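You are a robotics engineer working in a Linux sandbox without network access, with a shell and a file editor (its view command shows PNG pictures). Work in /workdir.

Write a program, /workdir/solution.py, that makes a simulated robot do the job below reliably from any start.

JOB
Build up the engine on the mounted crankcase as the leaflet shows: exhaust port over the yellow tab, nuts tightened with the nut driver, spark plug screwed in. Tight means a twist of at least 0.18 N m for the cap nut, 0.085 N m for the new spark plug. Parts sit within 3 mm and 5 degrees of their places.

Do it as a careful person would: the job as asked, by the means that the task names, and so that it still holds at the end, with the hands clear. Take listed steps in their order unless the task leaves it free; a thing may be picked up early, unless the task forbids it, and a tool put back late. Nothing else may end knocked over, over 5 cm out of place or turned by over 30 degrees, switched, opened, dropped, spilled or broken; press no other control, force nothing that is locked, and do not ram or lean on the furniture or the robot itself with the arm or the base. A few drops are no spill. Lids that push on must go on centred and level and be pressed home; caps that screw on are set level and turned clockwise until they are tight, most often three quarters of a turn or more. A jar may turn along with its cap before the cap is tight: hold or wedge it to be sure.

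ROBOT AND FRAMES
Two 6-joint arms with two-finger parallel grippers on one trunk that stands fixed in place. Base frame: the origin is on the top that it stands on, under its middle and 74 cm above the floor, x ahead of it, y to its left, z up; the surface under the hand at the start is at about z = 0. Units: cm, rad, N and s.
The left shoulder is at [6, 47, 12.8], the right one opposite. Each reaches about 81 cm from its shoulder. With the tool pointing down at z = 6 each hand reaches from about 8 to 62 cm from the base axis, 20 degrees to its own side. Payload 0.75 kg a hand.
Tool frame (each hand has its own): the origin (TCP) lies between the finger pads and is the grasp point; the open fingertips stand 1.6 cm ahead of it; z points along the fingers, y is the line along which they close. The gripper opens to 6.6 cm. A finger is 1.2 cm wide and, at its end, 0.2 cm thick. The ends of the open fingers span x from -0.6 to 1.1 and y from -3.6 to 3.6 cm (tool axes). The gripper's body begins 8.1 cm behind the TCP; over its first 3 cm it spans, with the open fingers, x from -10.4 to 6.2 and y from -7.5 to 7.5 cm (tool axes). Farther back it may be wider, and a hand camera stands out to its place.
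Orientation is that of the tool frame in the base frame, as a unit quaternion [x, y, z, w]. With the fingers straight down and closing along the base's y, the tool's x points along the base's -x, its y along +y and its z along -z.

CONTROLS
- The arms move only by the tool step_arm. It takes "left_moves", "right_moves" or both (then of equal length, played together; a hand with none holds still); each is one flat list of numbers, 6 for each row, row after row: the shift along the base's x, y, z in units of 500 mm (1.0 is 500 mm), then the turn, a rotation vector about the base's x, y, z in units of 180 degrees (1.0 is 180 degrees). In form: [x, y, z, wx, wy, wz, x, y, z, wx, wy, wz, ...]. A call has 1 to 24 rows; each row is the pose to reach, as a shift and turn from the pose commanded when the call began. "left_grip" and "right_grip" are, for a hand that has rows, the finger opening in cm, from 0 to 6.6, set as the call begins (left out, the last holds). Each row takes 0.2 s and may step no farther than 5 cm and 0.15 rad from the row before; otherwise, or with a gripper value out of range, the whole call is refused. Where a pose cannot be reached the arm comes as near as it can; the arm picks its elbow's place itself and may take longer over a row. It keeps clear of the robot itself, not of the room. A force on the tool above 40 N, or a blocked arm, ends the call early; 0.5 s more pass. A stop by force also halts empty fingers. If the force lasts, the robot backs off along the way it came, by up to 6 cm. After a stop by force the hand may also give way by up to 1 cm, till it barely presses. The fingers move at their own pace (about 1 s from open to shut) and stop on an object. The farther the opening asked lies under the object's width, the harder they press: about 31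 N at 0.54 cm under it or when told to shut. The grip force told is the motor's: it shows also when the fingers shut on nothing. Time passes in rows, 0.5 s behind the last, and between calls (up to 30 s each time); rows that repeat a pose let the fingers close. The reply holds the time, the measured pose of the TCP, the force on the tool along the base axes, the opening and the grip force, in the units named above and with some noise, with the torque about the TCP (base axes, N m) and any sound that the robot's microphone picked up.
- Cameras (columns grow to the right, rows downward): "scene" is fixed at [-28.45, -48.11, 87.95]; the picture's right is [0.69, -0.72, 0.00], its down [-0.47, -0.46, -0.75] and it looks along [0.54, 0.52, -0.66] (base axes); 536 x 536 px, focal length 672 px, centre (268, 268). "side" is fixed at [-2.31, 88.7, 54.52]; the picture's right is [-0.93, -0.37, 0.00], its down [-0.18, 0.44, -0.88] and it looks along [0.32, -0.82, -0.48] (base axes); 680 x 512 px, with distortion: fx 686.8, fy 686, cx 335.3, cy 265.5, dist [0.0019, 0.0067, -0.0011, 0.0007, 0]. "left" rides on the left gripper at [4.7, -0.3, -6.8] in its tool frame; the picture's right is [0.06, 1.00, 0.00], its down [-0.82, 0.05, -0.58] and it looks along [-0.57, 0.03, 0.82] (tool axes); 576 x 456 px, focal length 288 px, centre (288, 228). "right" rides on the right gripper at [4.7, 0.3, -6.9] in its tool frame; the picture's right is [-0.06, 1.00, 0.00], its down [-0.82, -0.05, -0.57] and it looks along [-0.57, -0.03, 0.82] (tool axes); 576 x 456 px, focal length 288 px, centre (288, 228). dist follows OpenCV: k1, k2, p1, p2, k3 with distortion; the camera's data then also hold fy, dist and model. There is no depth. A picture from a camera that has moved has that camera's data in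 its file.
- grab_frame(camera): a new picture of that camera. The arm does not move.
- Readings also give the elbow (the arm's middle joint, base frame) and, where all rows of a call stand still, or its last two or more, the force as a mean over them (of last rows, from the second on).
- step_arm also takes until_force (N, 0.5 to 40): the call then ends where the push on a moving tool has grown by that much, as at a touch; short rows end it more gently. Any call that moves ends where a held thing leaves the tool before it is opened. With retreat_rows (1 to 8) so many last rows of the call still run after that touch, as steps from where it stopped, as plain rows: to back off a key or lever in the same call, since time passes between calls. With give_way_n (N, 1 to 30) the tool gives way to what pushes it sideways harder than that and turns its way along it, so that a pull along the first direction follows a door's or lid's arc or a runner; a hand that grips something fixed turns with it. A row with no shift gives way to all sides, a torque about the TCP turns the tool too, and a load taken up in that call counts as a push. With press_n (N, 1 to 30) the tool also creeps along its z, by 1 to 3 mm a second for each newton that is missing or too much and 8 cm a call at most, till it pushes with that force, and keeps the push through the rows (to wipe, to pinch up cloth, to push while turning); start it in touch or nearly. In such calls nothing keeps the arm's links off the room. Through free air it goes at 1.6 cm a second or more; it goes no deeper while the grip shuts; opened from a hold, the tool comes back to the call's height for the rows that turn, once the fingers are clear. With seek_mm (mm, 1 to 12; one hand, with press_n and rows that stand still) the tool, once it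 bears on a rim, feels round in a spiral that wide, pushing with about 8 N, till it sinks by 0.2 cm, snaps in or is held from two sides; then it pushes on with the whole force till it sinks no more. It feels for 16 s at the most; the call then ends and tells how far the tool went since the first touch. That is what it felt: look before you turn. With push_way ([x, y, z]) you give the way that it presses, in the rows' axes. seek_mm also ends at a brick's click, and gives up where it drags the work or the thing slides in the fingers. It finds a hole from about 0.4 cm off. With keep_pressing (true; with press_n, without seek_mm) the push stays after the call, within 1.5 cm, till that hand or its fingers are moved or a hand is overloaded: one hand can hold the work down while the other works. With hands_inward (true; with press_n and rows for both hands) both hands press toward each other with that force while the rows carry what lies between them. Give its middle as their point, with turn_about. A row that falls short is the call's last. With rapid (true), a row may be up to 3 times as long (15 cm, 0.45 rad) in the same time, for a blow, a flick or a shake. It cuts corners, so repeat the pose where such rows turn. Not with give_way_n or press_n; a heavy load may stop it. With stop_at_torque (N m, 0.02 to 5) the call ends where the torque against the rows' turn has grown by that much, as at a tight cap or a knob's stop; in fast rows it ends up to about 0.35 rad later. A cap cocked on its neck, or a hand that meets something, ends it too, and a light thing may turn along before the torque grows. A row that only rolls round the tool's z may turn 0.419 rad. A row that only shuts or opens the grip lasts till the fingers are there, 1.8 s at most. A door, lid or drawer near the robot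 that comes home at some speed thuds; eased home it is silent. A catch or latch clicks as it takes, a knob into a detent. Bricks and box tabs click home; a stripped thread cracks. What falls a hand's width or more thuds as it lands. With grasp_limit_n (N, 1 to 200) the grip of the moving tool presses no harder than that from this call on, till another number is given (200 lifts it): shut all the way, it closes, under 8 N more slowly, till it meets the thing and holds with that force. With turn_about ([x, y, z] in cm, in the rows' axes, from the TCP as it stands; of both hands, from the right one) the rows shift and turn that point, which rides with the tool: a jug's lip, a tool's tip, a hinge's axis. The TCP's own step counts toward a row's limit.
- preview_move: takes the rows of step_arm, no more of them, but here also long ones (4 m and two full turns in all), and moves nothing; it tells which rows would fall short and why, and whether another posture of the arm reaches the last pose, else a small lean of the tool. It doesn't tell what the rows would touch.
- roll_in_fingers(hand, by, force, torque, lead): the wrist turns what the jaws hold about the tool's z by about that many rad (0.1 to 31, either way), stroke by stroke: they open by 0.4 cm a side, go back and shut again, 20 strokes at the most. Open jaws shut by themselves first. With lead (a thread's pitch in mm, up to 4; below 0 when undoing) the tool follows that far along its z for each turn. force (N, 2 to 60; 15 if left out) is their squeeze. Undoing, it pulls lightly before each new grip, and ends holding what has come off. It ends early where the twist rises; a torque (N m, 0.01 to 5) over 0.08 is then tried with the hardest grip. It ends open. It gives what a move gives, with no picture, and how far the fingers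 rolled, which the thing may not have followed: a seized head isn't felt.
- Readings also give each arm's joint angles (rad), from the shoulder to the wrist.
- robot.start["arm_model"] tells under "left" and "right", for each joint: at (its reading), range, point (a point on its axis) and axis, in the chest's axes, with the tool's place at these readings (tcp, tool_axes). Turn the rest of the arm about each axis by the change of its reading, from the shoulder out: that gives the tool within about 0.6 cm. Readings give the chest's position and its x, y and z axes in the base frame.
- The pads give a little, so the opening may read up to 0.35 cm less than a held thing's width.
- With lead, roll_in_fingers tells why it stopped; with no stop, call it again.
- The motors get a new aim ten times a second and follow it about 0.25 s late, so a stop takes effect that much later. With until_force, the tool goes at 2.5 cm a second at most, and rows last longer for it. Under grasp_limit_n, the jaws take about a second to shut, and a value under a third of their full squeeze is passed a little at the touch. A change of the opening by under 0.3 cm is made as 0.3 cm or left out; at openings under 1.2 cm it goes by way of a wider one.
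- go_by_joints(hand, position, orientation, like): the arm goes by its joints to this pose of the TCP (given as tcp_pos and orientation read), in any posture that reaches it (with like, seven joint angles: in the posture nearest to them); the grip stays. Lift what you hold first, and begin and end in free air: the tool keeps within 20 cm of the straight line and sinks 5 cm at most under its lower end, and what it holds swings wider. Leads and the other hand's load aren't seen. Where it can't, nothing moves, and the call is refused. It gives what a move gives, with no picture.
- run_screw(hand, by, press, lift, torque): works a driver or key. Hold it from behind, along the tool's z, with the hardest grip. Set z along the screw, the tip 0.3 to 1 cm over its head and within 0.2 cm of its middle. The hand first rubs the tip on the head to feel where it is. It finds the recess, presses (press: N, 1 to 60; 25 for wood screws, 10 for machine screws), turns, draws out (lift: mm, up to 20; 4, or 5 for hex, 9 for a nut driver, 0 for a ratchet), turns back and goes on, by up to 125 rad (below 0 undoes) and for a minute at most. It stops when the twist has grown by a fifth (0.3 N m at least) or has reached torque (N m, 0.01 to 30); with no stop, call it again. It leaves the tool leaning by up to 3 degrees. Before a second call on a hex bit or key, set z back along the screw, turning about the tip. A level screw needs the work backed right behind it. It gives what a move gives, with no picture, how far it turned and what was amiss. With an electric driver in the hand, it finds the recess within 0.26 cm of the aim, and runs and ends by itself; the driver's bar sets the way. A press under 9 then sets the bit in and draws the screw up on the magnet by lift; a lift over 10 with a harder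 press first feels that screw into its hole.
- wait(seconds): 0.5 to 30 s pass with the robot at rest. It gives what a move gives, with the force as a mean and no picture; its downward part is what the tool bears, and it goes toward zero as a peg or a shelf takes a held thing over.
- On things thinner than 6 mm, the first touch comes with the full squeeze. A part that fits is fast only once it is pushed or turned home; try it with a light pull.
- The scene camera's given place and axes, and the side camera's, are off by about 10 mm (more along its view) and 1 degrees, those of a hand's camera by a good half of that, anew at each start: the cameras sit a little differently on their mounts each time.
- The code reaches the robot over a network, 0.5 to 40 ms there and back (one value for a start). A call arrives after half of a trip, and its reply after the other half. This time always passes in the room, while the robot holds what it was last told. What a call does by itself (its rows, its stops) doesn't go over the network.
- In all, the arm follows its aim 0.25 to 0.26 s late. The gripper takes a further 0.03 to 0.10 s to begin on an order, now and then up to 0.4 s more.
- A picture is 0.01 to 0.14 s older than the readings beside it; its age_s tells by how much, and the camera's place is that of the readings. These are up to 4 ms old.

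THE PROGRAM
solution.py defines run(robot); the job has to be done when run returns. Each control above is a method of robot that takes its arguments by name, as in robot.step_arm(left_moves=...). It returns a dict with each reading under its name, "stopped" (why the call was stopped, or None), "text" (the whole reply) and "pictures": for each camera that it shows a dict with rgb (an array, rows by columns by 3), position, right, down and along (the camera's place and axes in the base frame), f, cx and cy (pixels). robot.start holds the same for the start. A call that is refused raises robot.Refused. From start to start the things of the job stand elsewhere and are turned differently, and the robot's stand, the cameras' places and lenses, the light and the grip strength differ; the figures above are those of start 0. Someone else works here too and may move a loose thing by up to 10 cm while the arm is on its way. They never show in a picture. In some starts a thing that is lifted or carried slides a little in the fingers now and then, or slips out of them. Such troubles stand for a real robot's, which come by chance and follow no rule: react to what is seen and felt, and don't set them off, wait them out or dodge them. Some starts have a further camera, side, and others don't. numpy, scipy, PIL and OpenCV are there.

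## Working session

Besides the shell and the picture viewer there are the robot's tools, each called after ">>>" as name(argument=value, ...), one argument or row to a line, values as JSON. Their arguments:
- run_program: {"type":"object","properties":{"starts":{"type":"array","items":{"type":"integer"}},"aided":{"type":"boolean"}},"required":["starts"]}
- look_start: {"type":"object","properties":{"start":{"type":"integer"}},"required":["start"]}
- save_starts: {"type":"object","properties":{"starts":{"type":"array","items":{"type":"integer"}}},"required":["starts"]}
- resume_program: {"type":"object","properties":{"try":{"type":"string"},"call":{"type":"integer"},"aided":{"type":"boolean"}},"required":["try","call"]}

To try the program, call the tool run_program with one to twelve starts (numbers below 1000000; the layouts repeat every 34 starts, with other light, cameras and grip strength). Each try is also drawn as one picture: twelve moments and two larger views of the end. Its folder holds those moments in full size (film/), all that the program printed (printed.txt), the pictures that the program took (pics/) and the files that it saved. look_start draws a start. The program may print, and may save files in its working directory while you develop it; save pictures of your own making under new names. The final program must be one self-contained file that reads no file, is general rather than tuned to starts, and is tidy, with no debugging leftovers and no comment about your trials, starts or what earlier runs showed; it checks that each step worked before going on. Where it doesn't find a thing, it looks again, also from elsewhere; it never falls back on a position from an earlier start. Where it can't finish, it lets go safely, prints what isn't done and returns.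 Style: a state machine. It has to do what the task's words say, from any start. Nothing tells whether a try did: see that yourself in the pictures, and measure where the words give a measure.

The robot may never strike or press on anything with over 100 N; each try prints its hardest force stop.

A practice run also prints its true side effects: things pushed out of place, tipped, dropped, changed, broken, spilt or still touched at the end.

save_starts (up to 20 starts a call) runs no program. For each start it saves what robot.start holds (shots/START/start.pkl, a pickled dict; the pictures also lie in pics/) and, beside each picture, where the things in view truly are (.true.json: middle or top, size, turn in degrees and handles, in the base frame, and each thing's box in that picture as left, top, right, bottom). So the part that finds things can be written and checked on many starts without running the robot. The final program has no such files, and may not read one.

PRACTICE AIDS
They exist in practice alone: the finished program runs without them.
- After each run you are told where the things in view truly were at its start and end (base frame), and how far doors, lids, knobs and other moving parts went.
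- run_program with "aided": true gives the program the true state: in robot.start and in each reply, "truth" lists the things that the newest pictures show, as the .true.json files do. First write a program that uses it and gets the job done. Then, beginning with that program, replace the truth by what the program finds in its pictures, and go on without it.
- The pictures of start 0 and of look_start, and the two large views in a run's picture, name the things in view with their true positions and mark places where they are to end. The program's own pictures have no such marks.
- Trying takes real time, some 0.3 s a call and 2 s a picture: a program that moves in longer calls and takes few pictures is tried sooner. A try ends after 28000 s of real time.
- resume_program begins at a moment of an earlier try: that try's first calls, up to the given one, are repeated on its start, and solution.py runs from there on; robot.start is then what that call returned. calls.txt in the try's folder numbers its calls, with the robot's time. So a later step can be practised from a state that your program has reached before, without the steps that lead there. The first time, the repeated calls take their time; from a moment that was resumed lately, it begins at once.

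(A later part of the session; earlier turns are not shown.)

```bash
cd /workdir; cat src/d_calibrate.py src/e_outline.py src/f_things.py
```

```text
# ----------------------------------------------------------------------------- calibration

CALIBRATION_SPREAD = np.r_[vec(1, 0.7, 0.7, 3, 3, 3) * DEG, [0.6] * 3, [0.5 * DEG] * 3, [0.12] * 3, [0.25 * DEG] * 2]


def table_mask(rgb):
    red, green, blue = np.moveaxis(cv2.GaussianBlur(rgb, (0, 0), 1).astype(np.float32) + 1, -1, 0)
    return ((green > 1.06 * red) & (green < 1.7 * red) & (green > 1.04 * blue) & (green > 50)).astype(np.uint8)


def feature_tracks(views):
    """Spots seen in several views, each as a list of (view, pixel, whether it lies on the table top)."""
    sift, matcher = cv2.SIFT_create(contrastThreshold=0.008, enable_precise_upscale=True), cv2.BFMatcher()
    pixels, looks, on_table, parent = [], [], [], {}
    for view in views:
        grey = cv2.cvtColor(view.rgb, cv2.COLOR_RGB2GRAY)
        spots, descriptors = sift.detectAndCompute(grey, cv2.erode(view.free, np.ones((9, 9))))
        room = cv2.distanceTransform(table_mask(view.rgb), cv2.DIST_L2, 3)
        pixels.append(np.array([s.pt for s in spots]))
        looks.append(descriptors)
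        on_table.append([room[int(s.pt[1]), int(s.pt[0])] > 1.5 * s.size + 2 for s in spots])

    def root(item):
        while parent.setdefault(item, item) != item:
            item = parent[item]
        return item

    for a, b in itertools.combinations([k for k in range(len(views)) if len(pixels[k]) > 12], 2):
        pairs = np.array([(m.queryIdx, m.trainIdx) for m, rival in matcher.knnMatch(looks[a], looks[b], k=2)
                          if m.distance < 0.75 * rival.distance])
        if len(pairs) >= 12:
            _, agree = cv2.findEssentialMat(pixels[a][pairs[:, 0]], pixels[b][pairs[:, 1]], LENS, cv2.RANSAC, 0.999, 0.8, 300)
            if agree is not None and agree.sum() >= 10:
                for i, j in pairs[agree.ravel() > 0]:
                    parent[root((a, i))] = root((b, j))
    tracks = {}
    for k, i in list(parent):
        tracks.setdefault(root((k, i)), []).append((k, pixels[k][i], on_table[k][i]))
    return [track for track in tracks.values() if len({k for k, _, _ in track}) == len(track)]


def rough_mount(arm, width, image):
    """The shift of the camera on its mount that puts the open fingers' tips where the picture shows them."""
    grey = cv2.GaussianBlur(image[..., 1], (0, 0), 1)
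    dark = cv2.morphologyEx((grey < 0.55 * np.median(grey[:150])).astype(np.uint8), cv2.MORPH_OPEN, np.ones((3, 3)))
    labels, tips = cv2.connectedComponents(dark)[1], []
    for columns in (slice(60, 280), slice(296, 516)):
        half = labels[:, columns]
        rows, cols = np.nonzero(half == 1 + np.bincount(half[300:].ravel(), minlength=2)[1:].argmax())
        if not len(rows):
            raise Trouble("the %s camera does not show the fingers" % arm.side)
        tips.append((columns.start + cols[rows == rows.min()].mean(), rows.min() - 1))
    corners, shift = np.array([(0.854, side * (width / 2 + 0.11), TIP_Z) for side in (-1, 1)]), np.zeros(3)
    for _ in range(4):
        camera = arm.mount.moved(shift)
        shift += np.linalg.lstsq(pixel_gradient(camera, corners).reshape(4, 3), (project(camera, corners) - tips).ravel(),
                                 rcond=None)[0]
    return shift


def fit_mount(arm, outlines):
    """Fits the camera's mount to the fingers' edges in (opening, picture) pairs. Returns its information matrix."""
    arm.calibration[6:12] = np.r_[rough_mount(arm, *outlines[0]), 0, 0, 0]
    for reach in (8, 6, 4, 3, 2, 2):
        camera, H = arm.camera_on_tool(), np.diag(CALIBRATION_SPREAD[6:12] ** -2)
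        g = H @ arm.calibration[6:12]
        for (width, image), side in itertools.product(outlines, (-1, 1)):
            inside = project(camera, vec(0.3, side * (width / 2 + 0.6), -0.4))
            for (start, end), count in zip(finger_edges(width, side), (20, 10, 20)):
                points = np.linspace(start, end, count)
                pixels, normals = image_normals(camera, points, unit(end - start))
                normals *= np.sign(((pixels - inside) * normals).sum(1))[:, None]
                offsets, contrast = find_edges(image, pixels, normals, reach, polarity=1)
                moves = np.einsum("ni,nij->nj", normals, pixel_gradient(camera, points))
                rates = np.c_[-moves, np.cross(moves, points - camera.p)]
                weight = (contrast > 15) * (5 / reach) ** 2 / (1 + (3 * offsets / reach) ** 2)
                H += rates.T * weight @ rates
                g -= rates.T * weight @ offsets
        arm.calibration[6:12] -= np.linalg.solve(H, g)
    return H


def calibrate(arms, views, finger_views):
    """Bundle adjustment of both arms' calibrations. Returns the spots' places and the median miss in pixels."""
    prior = np.diag(np.tile(CALIBRATION_SPREAD ** -2, 2))
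    for k, arm in enumerate(arms):
        own = [view for view in views if view.arm is arm]
        outlines = [(own[-1].width, np.percentile([view.rgb for view in own], 60, 0).astype(np.uint8))]
        outlines += [(view.width, view.rgb) for view in finger_views if view.arm is arm]
        arm.calibration = np.zeros(17)
        arm.learn_bias(own)
        prior[17 * k + 6:17 * k + 12, 17 * k + 6:17 * k + 12] = fit_mount(arm, outlines)
        for view in own:
            view.place()
    spots, flat, seen = [], [], []
    for track in feature_tracks(views):
        across = [np.eye(3) - np.outer(ray, ray) for ray in (views[k].rays(pixel) for k, pixel, _ in track)]
        if np.linalg.eigvalsh(sum(across))[0] > 0.015:
            spot = np.linalg.solve(sum(across), sum(m @ views[k].camera.p for m, (k, _, _) in zip(across, track)))
            if -8 < spot[2] < 30:
                seen += [(k, len(spots), *pixel) for k, pixel, _ in track]
                spots.append(spot)
                flat.append(all(on_table for _, _, on_table in track))
    if len(spots) < 60:
        raise Trouble("the pictures show too little to calibrate the arms")
    spots, flat, seen = np.array(spots), np.array(flat), np.array(seen)
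    view_of, spot_of, pixels = seen[:, 0].astype(int), seen[:, 1].astype(int), seen[:, 2:]
    owner = [arms.index(view.arm) for view in views]
    first = np.array([arm.calibration for arm in arms])
    state = first.copy()
    for step in range(26):
        scale = max(0.6, 20 * 0.7 ** step)
        if step % 6 == 0:
            twists = np.zeros((len(views), 6, 2, 17))
            for twist, view, k in zip(twists, views, owner):
                twist[:, k] = jacobian(lambda c: view.arm.camera_at(view.q, c), state[k])
        miss, by_spot, by_state = np.zeros((len(seen), 2)), np.zeros((len(seen), 2, 3)), np.zeros((len(seen), 2, 34))
        for index, (view, k) in enumerate(zip(views, owner)):
            rows, camera = view_of == index, view.arm.camera_at(view.q, state[k])
            points = spots[spot_of[rows]]
            miss[rows], by_spot[rows] = project(camera, points) - pixels[rows], pixel_gradient(camera, points)
            by_state[rows] = np.concatenate([-by_spot[rows], by_spot[rows] @ skew(points - camera.p)], 2) \
                @ twists[index].reshape(6, 34)
        weight = 2 * (1 + (norm(miss) / scale) ** 2) ** (-0.5 if step < 14 else -1)
        by_spot, by_state, wmiss = by_spot * weight[:, None, None], by_state * weight[:, None, None], miss * weight[:, None]
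        spot_h, spot_g, link = np.tile(np.eye(3) * 1e-3, (len(spots), 1, 1)), np.zeros((len(spots), 3)), np.zeros((len(spots), 34, 3))
        np.add.at(spot_h, spot_of, by_spot.transpose(0, 2, 1) @ by_spot)
        np.add.at(spot_g, spot_of, np.einsum("nij,ni->nj", by_spot, wmiss))
        np.add.at(link, spot_of, by_state.transpose(0, 2, 1) @ by_spot)
        level = flat * (20 / scale) ** 2 / (1 + (4 * spots[:, 2] / scale) ** 2) ** 2
        spot_h[:, 2, 2] += level
        spot_g[:, 2] += level * spots[:, 2]
        spot_h, rates = np.linalg.inv(spot_h), by_state.reshape(-1, 34)
        H = rates.T @ rates + prior - np.einsum("mij,mkj->ik", link @ spot_h, link)
        g = rates.T @ wmiss.ravel() + prior @ (state - first).ravel() - np.einsum("mij,mj->i", link @ spot_h, spot_g)
        change = -np.linalg.solve(H, g)
        state += change.reshape(2, 17)
        spots -= np.einsum("mij,mj->mi", spot_h, spot_g + change @ link)
    for arm, calibration in zip(arms, state):
        arm.calibration = calibration
    for view in views:
        view.place()
    worst = np.zeros(len(spots))
    np.maximum.at(worst, spot_of, norm(miss))
    return spots[worst < 1.0], float(np.median(norm(miss)))


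# ----------------------------------------------------------------------------- shapes and their outlines


class Fit(collections.namedtuple("Fit", "pose share count")):
    """A pose, the share of the visible outline that pictures bear out there, and the number of such points."""

    @property
    def merit(self):
        return self.share * self.count

    @property
    def trust(self):
        return self.merit / (self.count + 30)


def ring(radius, z, corners=24, centre=(0, 0)):
    """A regular polygon whose sides touch a circle; one side faces +y."""
    angles = np.pi / 2 + (np.arange(corners) + 0.5) * 2 * np.pi / corners
    return np.c_[centre + radius / np.cos(np.pi / corners) * np.c_[np.cos(angles), np.sin(angles)], np.full(corners, z)]


def square(half_x, half_y, z, rounding=0.0):
    if not rounding:
        return ring(1, z, 4) * (half_x, half_y, 1)
    points = ring(rounding, z)
    return points + np.sign(points) * (half_x - rounding, half_y - rounding, 0)


def block(low, high):
    """A box as a solid."""
    middle, half = np.add(low, high) / 2, np.subtract(high, low) / 2
    return [middle + square(half[0], half[1], z) for z in (-half[2], half[2])]


def turned(*profile, corners=24, centre=(0, 0)):
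    """The solids between successive (radius, height) pairs."""
    rings = [ring(radius, z, corners, centre) for radius, z in profile]
    return list(zip(rings, rings[1:]))


class Shape:
    """Convex solids, each between a lower and an upper ring of corners, and flat rings drawn on them as marks.

    Mute solids hide what lies behind them, but their own edges are not looked for.
    """

    def __init__(self, solids=(), marks=(), mute=(), gap=0.15):
        edges, self.planes = [], []
        for k, (low, high) in enumerate([*solids, *mute]):
            ahead = np.roll(low, -1, 0), np.roll(high, -1, 0)
            sides = unit(np.cross(ahead[0] - low, high - low))
            caps = [sign * unit(np.cross(rim, after).sum(0)) for sign, rim, after in zip((-1, 1), (low, high), ahead)]
            normals = np.r_[sides, caps]
            self.planes.append((normals, (normals * np.r_[low, low[:1], high[:1]]).sum(1)))
            if k < len(solids):
                edges += zip(low, high, np.roll(sides, 1, 0), sides)
                for rim, after, cap in zip((low, high), ahead, caps):
                    edges += zip(rim, after, sides, itertools.repeat(cap))
        for mark in marks:
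            edges += zip(mark, np.roll(mark, -1, 0), itertools.repeat(Z), itertools.repeat(-Z))
        samples, run = [], 0.0
        for start, end, one, other in edges:
            length = norm(end - start)
            samples += [(start + (end - start) * along / length, unit(end - start), one, other)
                        for along in np.arange((gap / 2 - run) % gap, length, gap)]
            run += length
        self.samples = np.array(samples).reshape(-1, 4, 3)

    def hides(self, points, eye):
        hidden = np.zeros(len(points), bool)
        for normals, offsets in self.planes:
            depth, rate = offsets - 0.02 - points @ normals.T, (eye - points) @ normals.T + 1e-9
            cut = depth / rate
            hidden |= np.where(rate < 0, cut, 0).max(1) < np.where(rate > 0, cut, 1).min(1)
        return hidden

    def outline(self, eye):
        """The points and tangents of the edges that show from an eye (in the shape's own frame)."""
        points, tangents, one, other = self.samples.transpose(1, 0, 2)
        facing = [((eye - points) * normals).sum(1) > 0 for normals in (one, other)]
        shown = np.flatnonzero(np.where((one * other).sum(1) < 0.9, facing[0] | facing[1], facing[0] != facing[1]))
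        shown = shown[~self.hides(points[shown], eye)]
        return points[shown], tangents[shown]


def match_outline(view, shape, pose, reach):
    """The outline's visible points with their normals in the picture, and the edges found along these."""
    points, tangents = shape.outline(pose.local(view.camera.p))
    points = pose(points)
    pixels, normals = image_normals(view.camera, points, tangents @ pose.R.T)
    shown = view.shows(pixels) & view.shows(pixels + min(reach, 3) * normals) & view.shows(pixels - min(reach, 3) * normals)
    if not shown.any():
        return points[:0], normals[:0], np.zeros(0), np.zeros(0)
    return (points[shown], normals[shown], *find_edges(view.rgb, pixels[shown], normals[shown], reach))


def fit_outline(views, shape, pose, spread, reaches=(6, 4, 2.5, 2), axes=np.eye(3)):
    """Moves a thing's pose till its outline lies on the edges in the views.

    spread is how far the pose may be off: shifts along and turns about the given axes.
    """
    frame = np.kron(np.eye(2), axes)
    first, stiffness = pose, frame / np.maximum(spread, 1e-4) ** 2 @ frame.T
    for reach in reaches:
        rates, offsets, strong = [], [], []
        for view in views:
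            points, normals, found, contrast = match_outline(view, shape, pose, reach)
            moves = np.einsum("ni,nij->nj", normals, pixel_gradient(view.camera, points))
            rates.append(np.c_[moves, np.cross(points - pose.p, moves)])
            offsets.append(found)
            strong.append(np.clip((contrast - 4) / 12, 0, 1))
        rates, offsets, strong = map(np.concatenate, (rates, offsets, strong))
        if len(offsets) < 12:
            return Fit(first, 0.0, 0.0)
        change, drift = np.zeros(6), first.to(pose)
        for scale in (reach, reach / 2, reach / 3, reach / 4):
            weight = strong / (1 + ((offsets - rates @ change) / scale) ** 2) ** 2 / max(scale, 1) ** 2
            change = np.linalg.solve(rates.T * weight @ rates + stiffness, rates.T * weight @ offsets - stiffness @ drift)
        pose = pose.moved(change[:3], change[3:])
    borne = strong * (abs(offsets - rates @ change) < 1.2)
    return Fit(pose, float(borne.mean()), float(borne.sum()))


# ----------------------------------------------------------------------------- the things of the job
# Each thing's frame has its origin in the middle of its underside and z along its axis.

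PLATE_TOP, DECK, PISTON_TOP, STUD_TOP = 0.8, 9.8, 12.5, 17.6
GASKET, BARREL, HEAD_PLATE, HEAD, NUT, PLUG, PLUG_THREAD, DRIVER = 0.15, 5.4, 1.22, 2.62, 1.45, 5.68, 1.09, 13.8
REST_TOP, STAND_FLOOR, STAND_TOP = 1.5, 1.6, 4.0
BARREL_SEAT = DECK + GASKET
HEAD_SEAT = BARREL_SEAT + BARREL + GASKET
NUT_SEAT = HEAD_SEAT + HEAD_PLATE
STUDS = 2.15 * np.array([(-1, -1), (1, 1), (-1, 1), (1, -1)])
# Weights on the logarithms of red, green and blue that bring out a colour.
YELLOW, GREEN, BROWN, TEAL, BRIGHT = vec(1, 1, -2), vec(-1.5, 2, -0.5), vec(2, -1.2, -0.8), vec(-2, 1, 1), vec(0.3, 0.3, 0.3)

Box = collections.namedtuple("Box", "pose low high")
Grip = collections.namedtuple("Grip", "height depths widths slack squeeze play")
Grasp = collections.namedtuple("Grasp", "tool width cost")
# How far a thing may lie off in the fingers: along the pads, across them and upward, then turned about these.
LOOSE_PLAY, SNUG_PLAY = vec(0.3, 0.1, 0.2, 0.02, 0.1, 0.03), vec(0.2, 0.03, 0.03, 0.005, 0.03, 0.01)


def box(half_x, half_y, bottom, top, centre=(0, 0)):
    return Box(Pose((*centre, 0)), (-half_x, -half_y, bottom), (half_x, half_y, top))


def flange(half, z, bore):
    return [square(half, half, z, 0.6), ring(bore, z)] + [ring(0.435, z, centre=stud) for stud in STUDS]


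def lying(radius, roll=0.0):
    """The resting pose of a thing on its side."""
    return Pose(radius * Z, turn(np.pi / 2 * X) @ turn(roll * Z))


def upside_down(height):
    return Pose(height * Z, turn(np.pi * X))


class Thing:
    """Something on the table, and where it is.

    shape is its outline and boxes its bulk; the first box has a flat top if it is a support. turns is how often the
    outline repeats round the axis, rests are the ways it can lie, and tints are (point, colour) marks that tell it
    from its like or tell its sides apart. least is the share of its outline that a close view has to bear out.
    """

    def __init__(self, name, shape, boxes, turns=1, rests=(Pose(),), tints=(), grip=None, least=0.42):
        self.name, self.shape, self.boxes, self.turns = name, shape, boxes, turns
        self.rests, self.tints, self.grip, self.least = rests, tints, grip, least
        self.pose = None
        self.points = np.concatenate([pose(box_points(low, high)) for pose, low, high in boxes])
        self.centre = (self.points.min(0) + self.points.max(0)) / 2 * Z
        self.radius = norm(self.points - self.centre).max()
        self.small = bool(self.radius < 3.5)

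    def bulk(self):
        return [] if self.pose is None else [Box(self.pose @ pose, low, high) for pose, low, high in self.boxes]

    def opening(self, grasp):
        return min(OPEN, grasp.width + self.grip.slack)

    def grasps(self):
        """Tool poses in the thing's frame. The fingers close across its axis, or on a small thing's ends.

        Flats are best, corners next. A tall thing must not lean toward the camera, or it would hide its own tip.
        """
        height, depths, widths = self.grip[:3]
        count = self.turns * len(widths)
        for k, depth in itertools.product(range(count), depths):
            yaw, width, shallow = k * 2 * np.pi / count, widths[k % len(widths)], 2.7 * (depths[0] - depth)
            cost = shallow + 10 * (width - widths[0]) ** 2 + 3 * (widths[0] < width < max(widths))
            for pitch in range(-165, 1 if self.centre[2] > 5 else 181, 15):
                yield Grasp(hand_at(height * Z, yaw, pitch * DEG) @ Pose(depth * Z), width, cost)
            if self.centre[2] < 1 and self.small:
                for lean in (-np.pi / 2, np.pi / 2):
                    yield Grasp(hand_at(self.centre, yaw, 0, lean) @ Pose(depth * Z), 2 * self.centre[2], 1 + shallow)


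def make_crankcase():
    """Its yellow tab is on the -x side."""
    body = [box(3.5, 2.4, 0, 8.2), box(4, 1.8, 2.2, 8.2), box(3, 3, 6, DECK), box(0.8, 1.5, 7.9, 9.1, (-3.8, 0)),
            box(1.6, 1.8, 2.8, 8, (0, -4.2)), box(2.6, 0.7, 3.5, 7.3, (0, -5.3)), box(0.9, 8.1, 4.5, 6.3),
            box(4.1, 1.7, 2.9, 7.9, (0, 4.6)), box(3.1, 1.7, 1.3, 9.5, (0, 4.6))]
    shape = Shape([rod for stud in STUDS for rod in turned((0.345, DECK), (0.335, STUD_TOP), centre=stud)],
                  [square(3, 3, DECK, 0.6), ring(2.0, PISTON_TOP), square(5.75, 7, PLATE_TOP)],
                  [block(pose(low) + 0.2, pose(high) - 0.2) for pose, low, high in body]
                  + turned((1.95, DECK), (1.95, PISTON_TOP)), 0.28)
    boxes = [box(5.75, 7, 0, PLATE_TOP), *body, box(2, 2, DECK, PISTON_TOP), *(box(0.35, 0.35, DECK, STUD_TOP, at) for at in STUDS),
             *(box(0.55, 0.55, 0, 1.25, at) for at in itertools.product((-4.8, 4.8), (-6, 6)))]
    return Thing("crankcase", shape, boxes, 2, tints=[((-4.1, y, 9.05), YELLOW / 2) for y in (-1, 1)])


def make_board(name, half_x, half_y, top, marks=(), ribs=()):
    shape = Shape([block((-half_x, -half_y, 0), (half_x, half_y, top))], marks, gap=0.35)
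    return Thing(name, shape, [box(half_x, half_y, 0, top), *ribs], 4 if half_x == half_y else 2,
                 tints=[((0, half_y - 0.6, top), BROWN)], least=0.7)


def make_gasket_rest():
    """Each gasket lies on a cross of ribs."""
    return make_board("gasket rest", 8.5, 4, 0.6, ribs=[Box(upright((x, 0, 0), yaw * DEG), (-3.1, -0.55, 0), (3.1, 0.55, REST_TOP))
                                                        for x in (-4.8, 4.8) for yaw in (-45, 45)])


def make_leaflet():
    """A card that rises from the -y edge of its foot and leans back toward +y."""
    slope = Pose((0, -9.65, 0), turn(-33 * DEG * X))
    return Thing("leaflet", Shape(marks=[square(21, 9.65, 0.15)], gap=0.6), [Box(slope, (-21, 0, 0), (21, 11, 32))], 2,
                 tints=[((x, y, 0), sign * BRIGHT / 2) for x in (-19, 0, 19) for y, sign in ((-9, 1), (-11, -1))])


def make_gasket(name, bore, colour):
    tints = [((x, y, GASKET), colour / 4) for x, y in 2.55 * np.array([(1, 0), (0, 1), (-1, 0), (0, -1)])]
    return Thing(name, Shape(marks=flange(2.95, GASKET, bore), gap=0.2), [box(2.95, 2.95, 0, GASKET)], 4, tints=tints,
                 grip=Grip(GASKET / 2, (0.52, 0.25, 0.03, -0.1), (5.9,), 0.7, 14, LOOSE_PLAY))


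def make_barrel():
    """Its exhaust port is on the -x side."""
    shape = Shape(marks=flange(3.0, BARREL, 2.04), mute=[block((-2.85, -2.85, 0), (2.85, 2.85, BARREL))], gap=0.2)
    return Thing("barrel", shape, [box(3, 3, 0, BARREL), box(0.6, 1.4, 0.5, 3, (-3.6, 0))], 4, least=0.65,
                 tints=[((-3.75, y, 2.6), BROWN / 2) for y in (-0.6, 0.6)], grip=Grip(4.1, (0.8,), (6.0,), 0.6, 200, LOOSE_PLAY))


def make_head():
    fins = []
    for k, y in itertools.product(range(4), (-0.72, 0, 0.72)):
        low, high = block((1.0, y - 0.07, HEAD_PLATE - 0.1), (2.95, y + 0.07, HEAD - 0.05))
        high[high[:, 0] > 2, 2] -= 0.35
        fins.append([upright((0, 0, 0), k * np.pi / 2)(rim) for rim in (low, high)])
    shape = Shape([(square(3, 3, 0, 0.62), square(3, 3, HEAD_PLATE, 0.62))] + turned((1.3, HEAD_PLATE - 0.1), (1.3, HEAD)),
                  [ring(0.74, HEAD)] + flange(3, HEAD_PLATE, 1)[2:], fins, 0.2)
    boxes = [box(3, 3, 0, HEAD_PLATE), box(3, 0.8, 0, HEAD - 0.1), box(0.8, 3, 0, HEAD - 0.1), box(0.95, 0.95, 0, HEAD)]
    return Thing("head", shape, boxes, 4, grip=Grip(1.1, (0.5,), (6.0,), 0.6, 200, LOOSE_PLAY), least=0.55)


def make_nut(number):
    shape = Shape(turned((0.645, 0), (0.645, 1.15), corners=6) + turned((0.53, 1.15), (0.4, 1.42)), [ring(0.38, 0, 6)], gap=0.08)
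    return Thing("cap nut %d" % number, shape, [box(0.7, 0.65, 0, NUT)], 6, (Pose(), lying(0.65), upside_down(NUT)),
                 grip=Grip(0.7, (0.3, 0.15, 0.0), (1.3, 1.45, 1.5, 1.45), 0.9, 200, SNUG_PLAY))


def make_plug():
    shape = Shape(turned((0.65, 0), (0.65, PLUG_THREAD)) + turned((0.93, PLUG_THREAD), (0.93, 1.3))
                  + turned((0.95, 1.3), (0.95, 2.38), corners=6) + turned((0.64, 2.38), (0.55, 4.9))
                  + turned((0.27, 4.9), (0.27, PLUG)), gap=0.12)
    return Thing("spark plug", shape, [box(0.65, 0.65, 0, PLUG), box(1, 0.95, PLUG_THREAD, 2.38)], 6, (lying(0.95),),
                 [((0, 0, 3.5), BRIGHT), ((0, 0, 0.6), -BRIGHT)], Grip(1.9, (0.45, 0.25), (1.9, 2.2), 1.4, 200, SNUG_PLAY * 2))


def make_driver():
    shape = Shape(turned((0.95, 0), (0.95, 2.4), (0.39, 2.85), (0.39, 6))
                  + turned((0.7, 6), (1.29, 6.7), (1.29, 13.3), (1.04, DRIVER), corners=6), gap=0.2)
    return Thing("nut driver", shape, [box(0.9, 0.9, 0, 6), box(1.4, 1.3, 6, DRIVER)], 6, (lying(1.29), Pose()),
                 [((0, 0, z), TEAL / 2) for z in (8, 12)], Grip(8.0, (1.0,), (2.58, 2.98), 2.2, 200, LOOSE_PLAY))
```

```bash
cd /workdir; cat src/g_find.py src/h_plan.py src/i_scene.py
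```

```text
# ----------------------------------------------------------------------------- finding things

TABLE = vec(-8, -62), vec(72, 56)


class Chart:
    """A part of the table from above, as the views show it at a height."""

    def __init__(self, views, low, high, cell):
        self.views, self.low, self.cell, self.known = views, np.array(low, float), cell, {}
        self.size = tuple(int(n) for n in (high - self.low) / cell)

    def around(self, point, radius):
        return Chart(self.views, point[:2] - radius, point[:2] + radius, self.cell)

    def place(self, column, row):
        return self.low + self.cell * vec(column, row)

    def covers(self, point):
        return bool(np.all(point[:2] > self.low) and np.all(point[:2] < self.place(*self.size)))

    def warp(self, view, image, z):
        plane = np.array([[self.cell, 0, self.low[0]], [0, self.cell, self.low[1]], [0, 0, z]]) - np.outer(view.camera.p, Z)
        return cv2.warpPerspective(image, LENS @ view.camera.R.T @ plane, self.size, flags=cv2.WARP_INVERSE_MAP | cv2.INTER_LINEAR)

    def edges(self, z):
        """The edges on which the views agree, each as the cosine and sine of twice its normal's angle."""
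        if z not in self.known:
            total, weights = np.zeros((2, *self.size[::-1]), np.float32), 0.25
            for view in self.views:
                weight = self.warp(view, view.weight(), z)
                if weight.any():
                    image = self.warp(view, np.sqrt(view.rgb, dtype=np.float32), z)
                    gx, gy = cv2.Sobel(image, -1, 1, 0), cv2.Sobel(image, -1, 0, 1)
                    xx, yy, xy = (cv2.transform(a * b, np.ones((1, 3))) for a, b in ((gx, gx), (gy, gy), (gx, gy)))
                    total += np.array([xx - yy, 2 * xy]) * (weight / (xx + yy + 30))
                    weights = weights + weight
            self.known[z] = total / weights
        return self.known[z]

    def search(self, shape, rest, period, count=6):
        """The poses that best explain the edges, for a shape that rests as given but is shifted and turned."""
        points, tangents = shape.outline(rest.local(300 * Z))
        level = abs(tangents @ rest.R[2]) < 0.35
        points, tangents = rest(points[level]), tangents[level] @ rest.R.T
        radius = norm(points[:, :2]).max()
        coarse = max(1, int(radius ** 0.7 / 11 / self.cell + 0.5))
        cell, half = self.cell * coarse, int(radius / self.cell / coarse) + 2
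        levels = np.round(points[:, 2] / cell / 3) * cell * 3
        layers = [(levels == z, [cv2.blur(layer, (coarse + 1 | 1,) * 2)[::coarse, ::coarse] for layer in self.edges(round(z, 2))])
                  for z in np.unique(levels) if (levels == z).mean() > 0.04]
        yaws = np.linspace(0, period, int(period * radius / cell / 1.8) + 2)[:-1]
        best, best_yaw = -1, 0
        for yaw in yaws:
            spots = np.round((points @ turn(yaw * Z).T)[:, 1::-1] / cell).astype(int) + half
            angles, score = 2 * (np.arctan2(tangents[:, 1], tangents[:, 0]) + yaw), 0
            for chosen, layer in layers:
                for image, part in zip(layer, (-np.cos(angles), -np.sin(angles))):
                    kernel = np.zeros((2 * half + 1,) * 2, np.float32)
                    np.add.at(kernel, tuple(spots[chosen].T), part[chosen] / len(points))
                    score = score + cv2.filter2D(image, -1, kernel, borderType=cv2.BORDER_CONSTANT)
            best, best_yaw = np.maximum(best, score), np.where(score > best, yaw, best_yaw)
        return [(best[row, column], upright(np.r_[self.place(column * coarse, row * coarse), 0], best_yaw[row, column]) @ rest)
                for row, column in peaks(best, 0.4 * radius / cell, count)]


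def smooth(image, sigma):
    return cv2.GaussianBlur(image, (0, 0), sigma)


def peaks(score, apart, count):
    """Rows and columns of the highest local maxima."""
    rows, columns = np.nonzero((score == ndimage.maximum_filter(score, 2 * int(apart) + 3)) & (score > 0))
    order = np.argsort(-score[rows, columns])[:count]
    return list(zip(rows[order], columns[order]))


# ----------------------------------------------------------------------------- keeping clear

HAND_BODY = np.concatenate([box_points((-2.6, -7.5, -10.2), (2.6, 7.5, -8.1)), box_points((3, -1.2, -9), (6.3, 1.2, -6.9)),
                            box_points((-10.4, -2.5, -14), (-3.5, 2.5, -10.3), 2.6),
                            box_points((-3.5, -3.3, -22), (3.5, 3.3, -10), 4)])
FINGER_SECTIONS = [(0, 0.85, 0.11), (0.5, 0.95, 0.35), (1.1, 1.06, 0.62), (2, 1.24, 1.05), (3, 1.45, 1.5),
                   (4.2, 2.0, 2.1), (5.6, 2.6, 3.0), (7.5, 1.8, 3.0)]
FORCED = 30.0  # the cost of a pose that is possible, but leaves no margin
JOINT_LEVERS = vec(50, 50, 38, 20, 20, 12)
ROBOT_BOXES = [(Pose(), (-5, -5, 0), (5, 5, 4.8)), (Pose(), (-4, -3.6, 0), (3.6, 3.6, 11)),
               (Pose((0, 0, 8), turn(-0.38 * Y)), (-2.4, -2.2, 0), (2.4, 2.2, 70))] \
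    + [box for y in (-47, 47) for box in ((Pose((6, y, 0)), (-10.5, -10.5, 0), (10.5, 10.5, 1.5)),
                                          (Pose((6, y, 0)), (-6.5, -6.5, 0), (6.5, 6.5, 16)))]


def finger_points(width):
    return np.array([(x, side * (width / 2 + y), TIP_Z - back) for back, top, thick in FINGER_SECTIONS
                     for x in np.linspace(-0.16 - 0.36 * min(back, 6), top, 3) for y in (0.1 * back, thick) for side in (-1, 1)])


class Room:
    """The obstacles at one moment, as boxes; thin ones are thickened downward, lest a finger pass through them."""

    def __init__(self, boxes):
        boxes = [(pose, np.minimum(low, np.subtract(high, 0.7)), high) for pose, low, high in boxes]
        self.R = np.array([pose.R for pose, _, _ in boxes])
        self.centre = np.array([pose(np.add(low, high) / 2) for pose, low, high in boxes])
        self.half = np.array([np.subtract(high, low) / 2 for _, low, high in boxes])

    def distance(self, points):
        """From each point to the nearest box, or to the zone that the robot keeps clear round an arm's foot; below zero inside."""
        beyond = abs((points - self.centre[:, None]) @ self.R) - self.half[:, None]
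        to_foot = norm(np.c_[points[:, 0] - 6, abs(points[:, 1]) - 47, np.maximum(points[:, 2] - 4, 0)]) - 12.3
        return np.minimum((norm(np.maximum(beyond, 0)) + np.minimum(beyond.max(-1), 0)).min(0), to_foot)

    def gaps(self, arm, tool, width):
        """How clear the fingers are, and how clear the hand's body and the forearm."""
        elbow, wrist, _ = arm.links(arm.joints_for(tool))
        body = tool(HAND_BODY)
        return (self.distance(tool(finger_points(width))).min(),
                min(self.distance(body).min(), body[:, 2].min(), self.distance(np.linspace(wrist, elbow, 8)[:6]).min() - 4))

    def clearance(self, arm, tool, width, load=None):
        points = tool(finger_points(width) if load is None else np.r_[finger_points(width), load])
        return min(self.gaps(arm, tool, width)[1], self.distance(points).min(), points[:, 2].min())


def strain(arm, tool):
    """Zero in an easy posture, growing toward the joints' limits, and infinite beyond their leeway."""
    spare = arm.to_spare(tool)
    if np.any(spare < -LEEWAY):
        return np.inf
    return float((np.maximum(1 - spare / 0.35, 0) ** 2 + np.maximum(1 - spare / 0.12, 0)).sum() + FORCED * (spare.min() < 0))


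def over(arm, tool, height):
    """The pose above that of an empty hand, pitched as far as the arm needs to get there."""
    best = (-np.inf, None)
    for pitch, way in itertools.product(range(0, 49, 4), (-1, 1)):
        pose = tool.raised(height) @ pivot(way * pitch * DEG)
        best = max(best, (arm.to_spare(pose).min(), pose), key=lambda item: item[0])
        if best[0] > 0.1 or height == 0:
            break
    return best[1]


def shaft(arm, tool, start, end, gap=0.55):
    """The poses of an empty hand on its way from one height above a pose to another."""
    return [over(arm, tool, height) for height in np.linspace(start, end, 2 + int(abs(end - start) / gap))[1:]]


def arm_boxes(arm):
    """An arm as an obstacle for the other one."""
    elbow, wrist, _ = arm.links(arm.q)
    boxes = [(arm.tool, (-3, -7.5, -10.5), (6.5, 7.5, -6.5)), (arm.tool, (-10.5, -3.5, -23), (3.5, 3.5, -10)),
             (arm.tool, (-2.5, -5.5, -7), (2.5, 5.5, TIP_Z))]
    for start, end in ((arm.shoulder, elbow), (elbow, wrist)):
        boxes.append((Pose(start, axes_along(end - start)), (-4.5, -4.5, -4), (4.5, 4.5, norm(end - start) + 3)))
    return boxes


def route(arm, room, goal, width, load, margin):
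    """Joint angles to pass through on a clear way to the goal, or None: a lazily checked road map with random stops."""
    ends, chance = [arm.tool, goal], np.random.default_rng(round(10 * margin))
    tight = [min(margin, 0.8 * room.clearance(arm, end, width, load) - 0.05) for end in ends]

    def clear(q):
        tool = arm.tool_at(q)
        need = min([margin] + [gap + 0.2 * norm(end.to(tool) * (1, 1, 1, 8, 8, 8)) for gap, end in zip(tight, ends)])
        return room.clearance(arm, tool, width, load) >= need

    def passable(a, b):
        count = 2 + int(abs(b - a) @ JOINT_LEVERS / 2.5)
        return all(clear(a + (b - a) * k / count) for k in chance.permutation(np.arange(1, count)))

    nodes, known = [arm.q, arm.joints_for(goal)], {}
    fresh = [arm.joints_for(end.moved(far * way)) for end in ends for way in (Z, -end.R[:, 2]) for far in (3, 6, 10, 15, 21)]
    for _ in range(4):
        nodes += [q for q in fresh if np.all(q > JOINT_LOW) and np.all(q < JOINT_HIGH) and clear(q)]
        lengths = norm((np.array(nodes)[:, None] - nodes) * JOINT_LEVERS) + 6
        for _ in range(150):
            for pair, good in known.items():
                if not good:
                    lengths[pair] = lengths[pair[::-1]] = 0
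            before = csgraph.dijkstra(lengths, indices=1, return_predecessors=True)[1]
            if before[0] < 0:
                break
            way = [0]
            while way[-1] != 1:
                way.append(before[way[-1]])
            for pair in zip(way, way[1:]):
                if pair not in known:
                    known[pair] = passable(nodes[pair[0]], nodes[pair[1]])
                if not known[pair]:
                    break
            else:
                return [nodes[k] for k in way[1:]]
        fresh = [nodes[0] + chance.uniform(-0.2, 1.2, 6) * (nodes[1] - nodes[0])
                 + chance.normal((0, -0.25, -0.1, 0, 0, 0), (0.2, 0.25, 0.3, 0.3, 0.3, 0.3)) for _ in range(25)]
    return None


# ----------------------------------------------------------------------------- where everything is


class Scene:
    """The things on the table, and how to find them in views."""

    def __init__(self):
        self.crankcase, self.leaflet = make_crankcase(), make_leaflet()
        self.rest, self.board = make_gasket_rest(), make_board("peg board", 8.5, 5, 1.6)
        self.stand = make_board("driver stand", 3.6, 3.6, STAND_TOP, [ring(1.09, STAND_TOP)])
        self.gaskets = [make_gasket("base gasket", 2.14, GREEN), make_gasket("head gasket", 2.04, BROWN)]
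        self.barrel, self.head, self.plug, self.driver = make_barrel(), make_head(), make_plug(), make_driver()
        self.nuts = [make_nut(k + 1) for k in range(4)]
        self.supports = [self.crankcase, self.board, self.rest, self.stand]
        self.things = [*self.supports, self.leaflet, *self.gaskets, self.barrel, self.head, self.driver, self.plug, *self.nuts]
        self.dismissed = []

    def bulk(self, *ignored):
        return ROBOT_BOXES + [item for thing in self.things if thing not in ignored for item in thing.bulk()]

    def level(self, thing, point):
        """How high the thing's underside is if its middle is at a point."""
        for support in self.supports:
            if support.pose is not None and thing not in self.supports:
                _, low, high = support.boxes[0]
                if np.all(abs(support.pose.local(np.r_[point[:2], 0])[:2]) < high[:2]):
                    held = {(self.rest, gasket): REST_TOP for gasket in self.gaskets} | {(self.stand, self.driver): STAND_FLOOR}
                    return held.get((support, thing), high[2])
        return 0.0

    def tint(self, thing, pose, views):
        """How well the colours in the views bear out a pose."""
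        total = 0.0
        for point, colour in thing.tints:
            seen = [view.colours(pose([point]))[0] @ colour for view in views if view.shows(view.project(pose(point)))
                    and (thing is not self.barrel or not thing.shape.hides(np.array([point]), pose.local(view.camera.p))[0])]
            total += np.median(seen) if seen else np.nan
        return float(np.clip(np.nan_to_num(total), -1, 1))

    def locate(self, thing, chart, count=3, heights=(0,)):
        """The best fit of a thing anywhere on a chart, at some heights over the top that it would lie on."""
        grid = [chart.place(column, row) for column in range(0, chart.size[0], 10) for row in range(0, chart.size[1], 10)]
        reach = max(2 * chart.cell, thing.radius / 25) * FOCAL / min(view.camera.p[2] for view in chart.views)
        best = (-np.inf, None)
        for rest, level, height in itertools.product(thing.rests, {self.level(thing, point) for point in grid}, heights):
            rest = (Pose(-rest(thing.centre) * (1, 1, 0)) @ rest).raised(level + height)
            period = 2 * np.pi / (thing.turns if abs(rest.R[2, 2]) > 0.9 else 1)
            for _, guess in chart.search(thing.shape, rest, period, count):
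                if abs(self.level(thing, guess(thing.centre)) - level) > 0.1:
                    continue
                fit = fit_outline(chart.views, thing.shape, guess, vec(0.3, 0.3, 0.05, 0.003, 0.003, 0.05), (reach + 1, reach / 2 + 2, 2))
                for k in range(round(2 * np.pi / period)):
                    pose = fit.pose @ upright((0, 0, 0), k * period)
                    score = fit.trust + 0.4 * self.tint(thing, pose, chart.views)
                    best = max(best, (score, Fit(pose, fit.share, fit.count)), key=lambda item: item[0])
        trace("located", thing.name, best[0], best[1] and best[1].share)
        return best[1]

    def leaning(self, thing, views):
        """The pose of a thing that may have come to rest on something, higher than thought and aslant."""
        standing, lowest = thing is self.driver and thing.pose.tilt < 1, thing.pose(thing.points)[:, 2].min()
        middle = Pose(thing.pose.p if standing else thing.pose(thing.shape.samples[:, 0].mean(0)))
        guesses = [thing.pose] + [middle.moved(0 * X, size * DEG * turn(k * np.pi / 4 * Z) @ X) @ middle.inv() @ thing.pose
                                  for size in (5, 11, 19) for k in range(8)]
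        guesses += [guess.raised(lowest - guess(thing.points)[:, 2].min()) for guess in guesses[9:]]
        fit = max((fit_outline(views, thing.shape, guess, vec(1, 1, 1, 0.2, 0.2, 0.2), (14, 10, 7, 4, 2.5, 2)) for guess in guesses),
                  key=lambda fit: fit.merit)
        flat = upright(np.r_[fit.pose.p[:2], self.level(thing, fit.pose.p)], fit.pose.yaw)
        trace("leaning", fit.share, fit.pose(thing.centre), fit.pose.tilt / DEG)
        if fit.share < thing.least:
            return thing.pose
        return flat if thing is not self.driver and norm(fit.pose.p - flat.p) < 0.22 else fit.pose

    def port_shows(self, pose, views):
        """Whether the barrel is browner than its fins where a pose has its port; None if no view shows that side."""
        spots = np.array([(-3.3, y, z) for y in (-0.9, -0.3, 0.3, 0.9) for z in (2.3, 2.7)])
        port, fins, room = pose(spots), pose(spots * (0.9, 1, 0) + 4.4 * Z), Room(self.bulk(self.barrel))
        seen = [np.median(view.colours(port) @ BROWN) - np.median(view.colours(fins) @ BROWN) for view in views
                if unit(view.camera.p - port[2]) @ pose.R[:, 0] < -0.25 and view.shows(view.project(np.r_[port, fins])).all()
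                and room.distance(np.linspace(port.mean(0), view.camera.p, 40)).min() > 0.3]
        trace("port", pose.yaw / DEG, np.array(seen))
        return max(seen) > 0.2 if seen else None

    def oddness(self, view, ignored):
        """How much each pixel stands out from the bare top that it should show, and where that can be told."""
        labels = np.ones((ROWS, COLUMNS), np.uint8)
        for k, support in enumerate(self.supports):
            for pose, low, high in support.bulk()[:1]:
                view.paint(labels, pose(box_points(low, high, 6)), 0)
                view.paint(labels, pose(square(*high)), k + 2)
        tops = [support.boxes[0][1] for support in self.supports]
        for pose, low, high in self.bulk(*ignored):
            if not any(low is top for top in tops):
                view.paint(labels, pose(box_points(low, high, 6)), 0)
        image = np.log(view.rgb + np.float32(12))
        odd, usable = np.zeros((2, ROWS, COLUMNS), np.float32)
        for label in np.unique(labels[labels > 0]):
            region = cv2.erode((labels == label) * view.free, np.ones((5, 5))).astype(np.float32)
            plain = region * (table_mask(view.rgb) if label == 1 else 1)
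            fair = plain
            for _ in range(3):
                difference = image - smooth(image * plain[..., None], 14) / (smooth(plain, 14)[..., None] + 1e-4)
                light = difference.mean(-1)
                here = np.minimum(np.hypot(norm(difference - light[..., None]) / 0.16, np.maximum(light, 0) / 0.5), 1)
                plain = fair * (1.05 - here)
            odd, usable = odd + region * here, usable + region
        return odd, usable * view.weight()

    def leads(self, chart, sought, size):
        """Places on the chart where something small lies that is not accounted for, the likeliest first."""
        maps = [self.oddness(view, sought) for view in chart.views]
        found = []
        for level in (0.0, PLATE_TOP, self.board.boxes[0].high[2]):
            odd = sum(chart.warp(view, value * weight, level + 1.15) for view, (value, weight) in zip(chart.views, maps))
            seen = sum(chart.warp(view, weight, level + 1.15) for view, (_, weight) in zip(chart.views, maps))
            middle, around = (smooth(odd, sigma / chart.cell) / (smooth(seen, sigma / chart.cell) + 0.15) for sigma in (size, 2.5))
            score = middle - around
            found += [(score[row, column], np.r_[chart.place(column, row), level]) for row, column in peaks(score, 0.7 / chart.cell, 40)
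                      if self.level(sought[0], chart.place(column, row)) == level]
        places = []
        for score, place in sorted(found, key=lambda item: -item[0]):
            if score > 0.2 and all(norm((place - other)[:2]) > 1.2 for other in places + self.dismissed):
                places.append(place)
                trace("lead", score, place)
        return places

    def follow_supports(self, chart):
        """Notes if a loose support that was on the chart has been moved."""
        for support in self.supports[1:]:
            fit = self.locate(support, chart) if chart.covers(support.pose.p) else None
            if fit and fit.share > support.least and fit.count > 25 and norm(fit.pose.p - support.pose.p) > 0.7:
                trace("moved", support.name, fit.pose.p - support.pose.p, fit.share, fit.count)
                support.pose = fit.pose

    def candidates(self, thing, chart):
        """Poses on a chart at which a lost thing may be, the likeliest first."""
        self.follow_supports(chart)
        if thing.small:
            centred = Pose(-thing.centre) if thing is self.plug else Pose()
            return [upright(place) @ centred for place in self.leads(chart, [thing], 0.7 if thing is self.plug else 0.28)[:5]]
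        fit = self.locate(thing, chart, heights=(0,) if thing is self.driver else (0, -0.8, 0.9, 1.8, 2.7, 4, 5.4))
        return [fit.pose] if fit else []

    def find_all(self, views):
        """Finds the things on the table. The small ones are placed only roughly."""
        chart = Chart(views, *TABLE, 0.14)
        for thing in [*self.supports, self.leaflet, *self.gaskets, self.barrel, self.head, self.driver]:
            home = self.rest if thing in self.gaskets else self.stand if thing is self.driver else None
            fit = self.locate(thing, chart.around(home.pose.p, home.radius + 2) if home else chart)
            if fit is None or fit.share < (0.15 if thing is self.driver else 0.3):
                raise Trouble("the %s is not to be seen" % thing.name)
            thing.pose = fit.pose
        if self.leaflet.pose.local(0 * Z)[1] > 0:
            self.leaflet.pose = self.leaflet.pose @ upright(0 * Z, np.pi)
        fits = [self.locate(self.plug, chart.around(place, 5)) for place in self.leads(chart, [self.plug], 0.7)[:2]]
        self.plug.pose = max(filter(None, fits), key=lambda fit: fit.share, default=Fit(None, 0, 0)).pose
        for nut, place in zip(self.nuts, self.leads(chart, self.nuts, 0.28)):
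            nut.pose = upright(place)

    def rim(self, thing, pose):
        """The height of the studs, the nut or the stand that a thing is on or in."""
        for base, radius, rim in ((self.crankcase, 3.6, STUD_TOP + NUT * (thing is self.driver)), (self.stand, 1.5, STAND_TOP)):
            if norm(base.pose.local(pose.p)[:2]) < radius:
                return rim
        return 0.0

    def lift_for(self, thing, pose):
        """How far a thing has to be lifted straight up from a pose to be free."""
        return max(self.level(thing, pose(thing.centre)) + HOVER, self.rim(thing, pose) + 1.2) - pose(thing.points)[:, 2].min()

    def rise_over(self, thing, tool):
        """How far a hand at a thing has to rise for its fingertips to be level with the top of it and its place."""
        return max(thing.pose(thing.points)[:, 2].max(), self.rim(thing, thing.pose)) - tool(finger_points(0))[:, 2].min()


def unevenness(pose, views, z, outward, radius):
    """How much the middle of one end of a cap nut differs from its rim, in the views that face that end."""
    middle, rim = pose(np.r_[ring(0.1, z, 6), ring(0.24, z, 12)]), pose(ring(radius, z, 12))
    return max((abs(view.colours(middle) - np.median(view.colours(rim), 0)).mean() for view in views
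                if outward * unit(view.camera.p - pose(z * Z)) @ pose.R[:, 2] > 0.35), default=0.0)


def right_way_round(nut, views):
    """A cap nut's pose, kept or turned end over end. The outline and the hole tell; in doubt it stands upright."""
    def score(fit):
        hole, dome = unevenness(fit.pose, views, 0.02, -1, 0.5), unevenness(fit.pose, views, NUT - 0.03, 1, 0.33)
        trace("end", fit.merit, hole, dome)
        return 2 * np.log(fit.merit + 1) + 3 * max(hole - 0.5, 0) - 2 * max(dome - 0.3, 0) + 0.6 * fit.pose.R[2, 2]

    along, spread = nut.pose.R[:, 2] * (1, 1, 0), vec(0.15, 0.15, 0.05, 0.01, 0.01, 0.1)
    fits = [max((fit_outline(views, nut.shape, pose.moved(shift * along), spread, (5, 3, 2)) for shift in (-0.3, 0, 0.3)),
                key=lambda fit: fit.merit) for pose in (nut.pose, nut.pose @ Pose(NUT * Z, turn(np.pi * Y)))]
    return max(fits, key=score).pose
```

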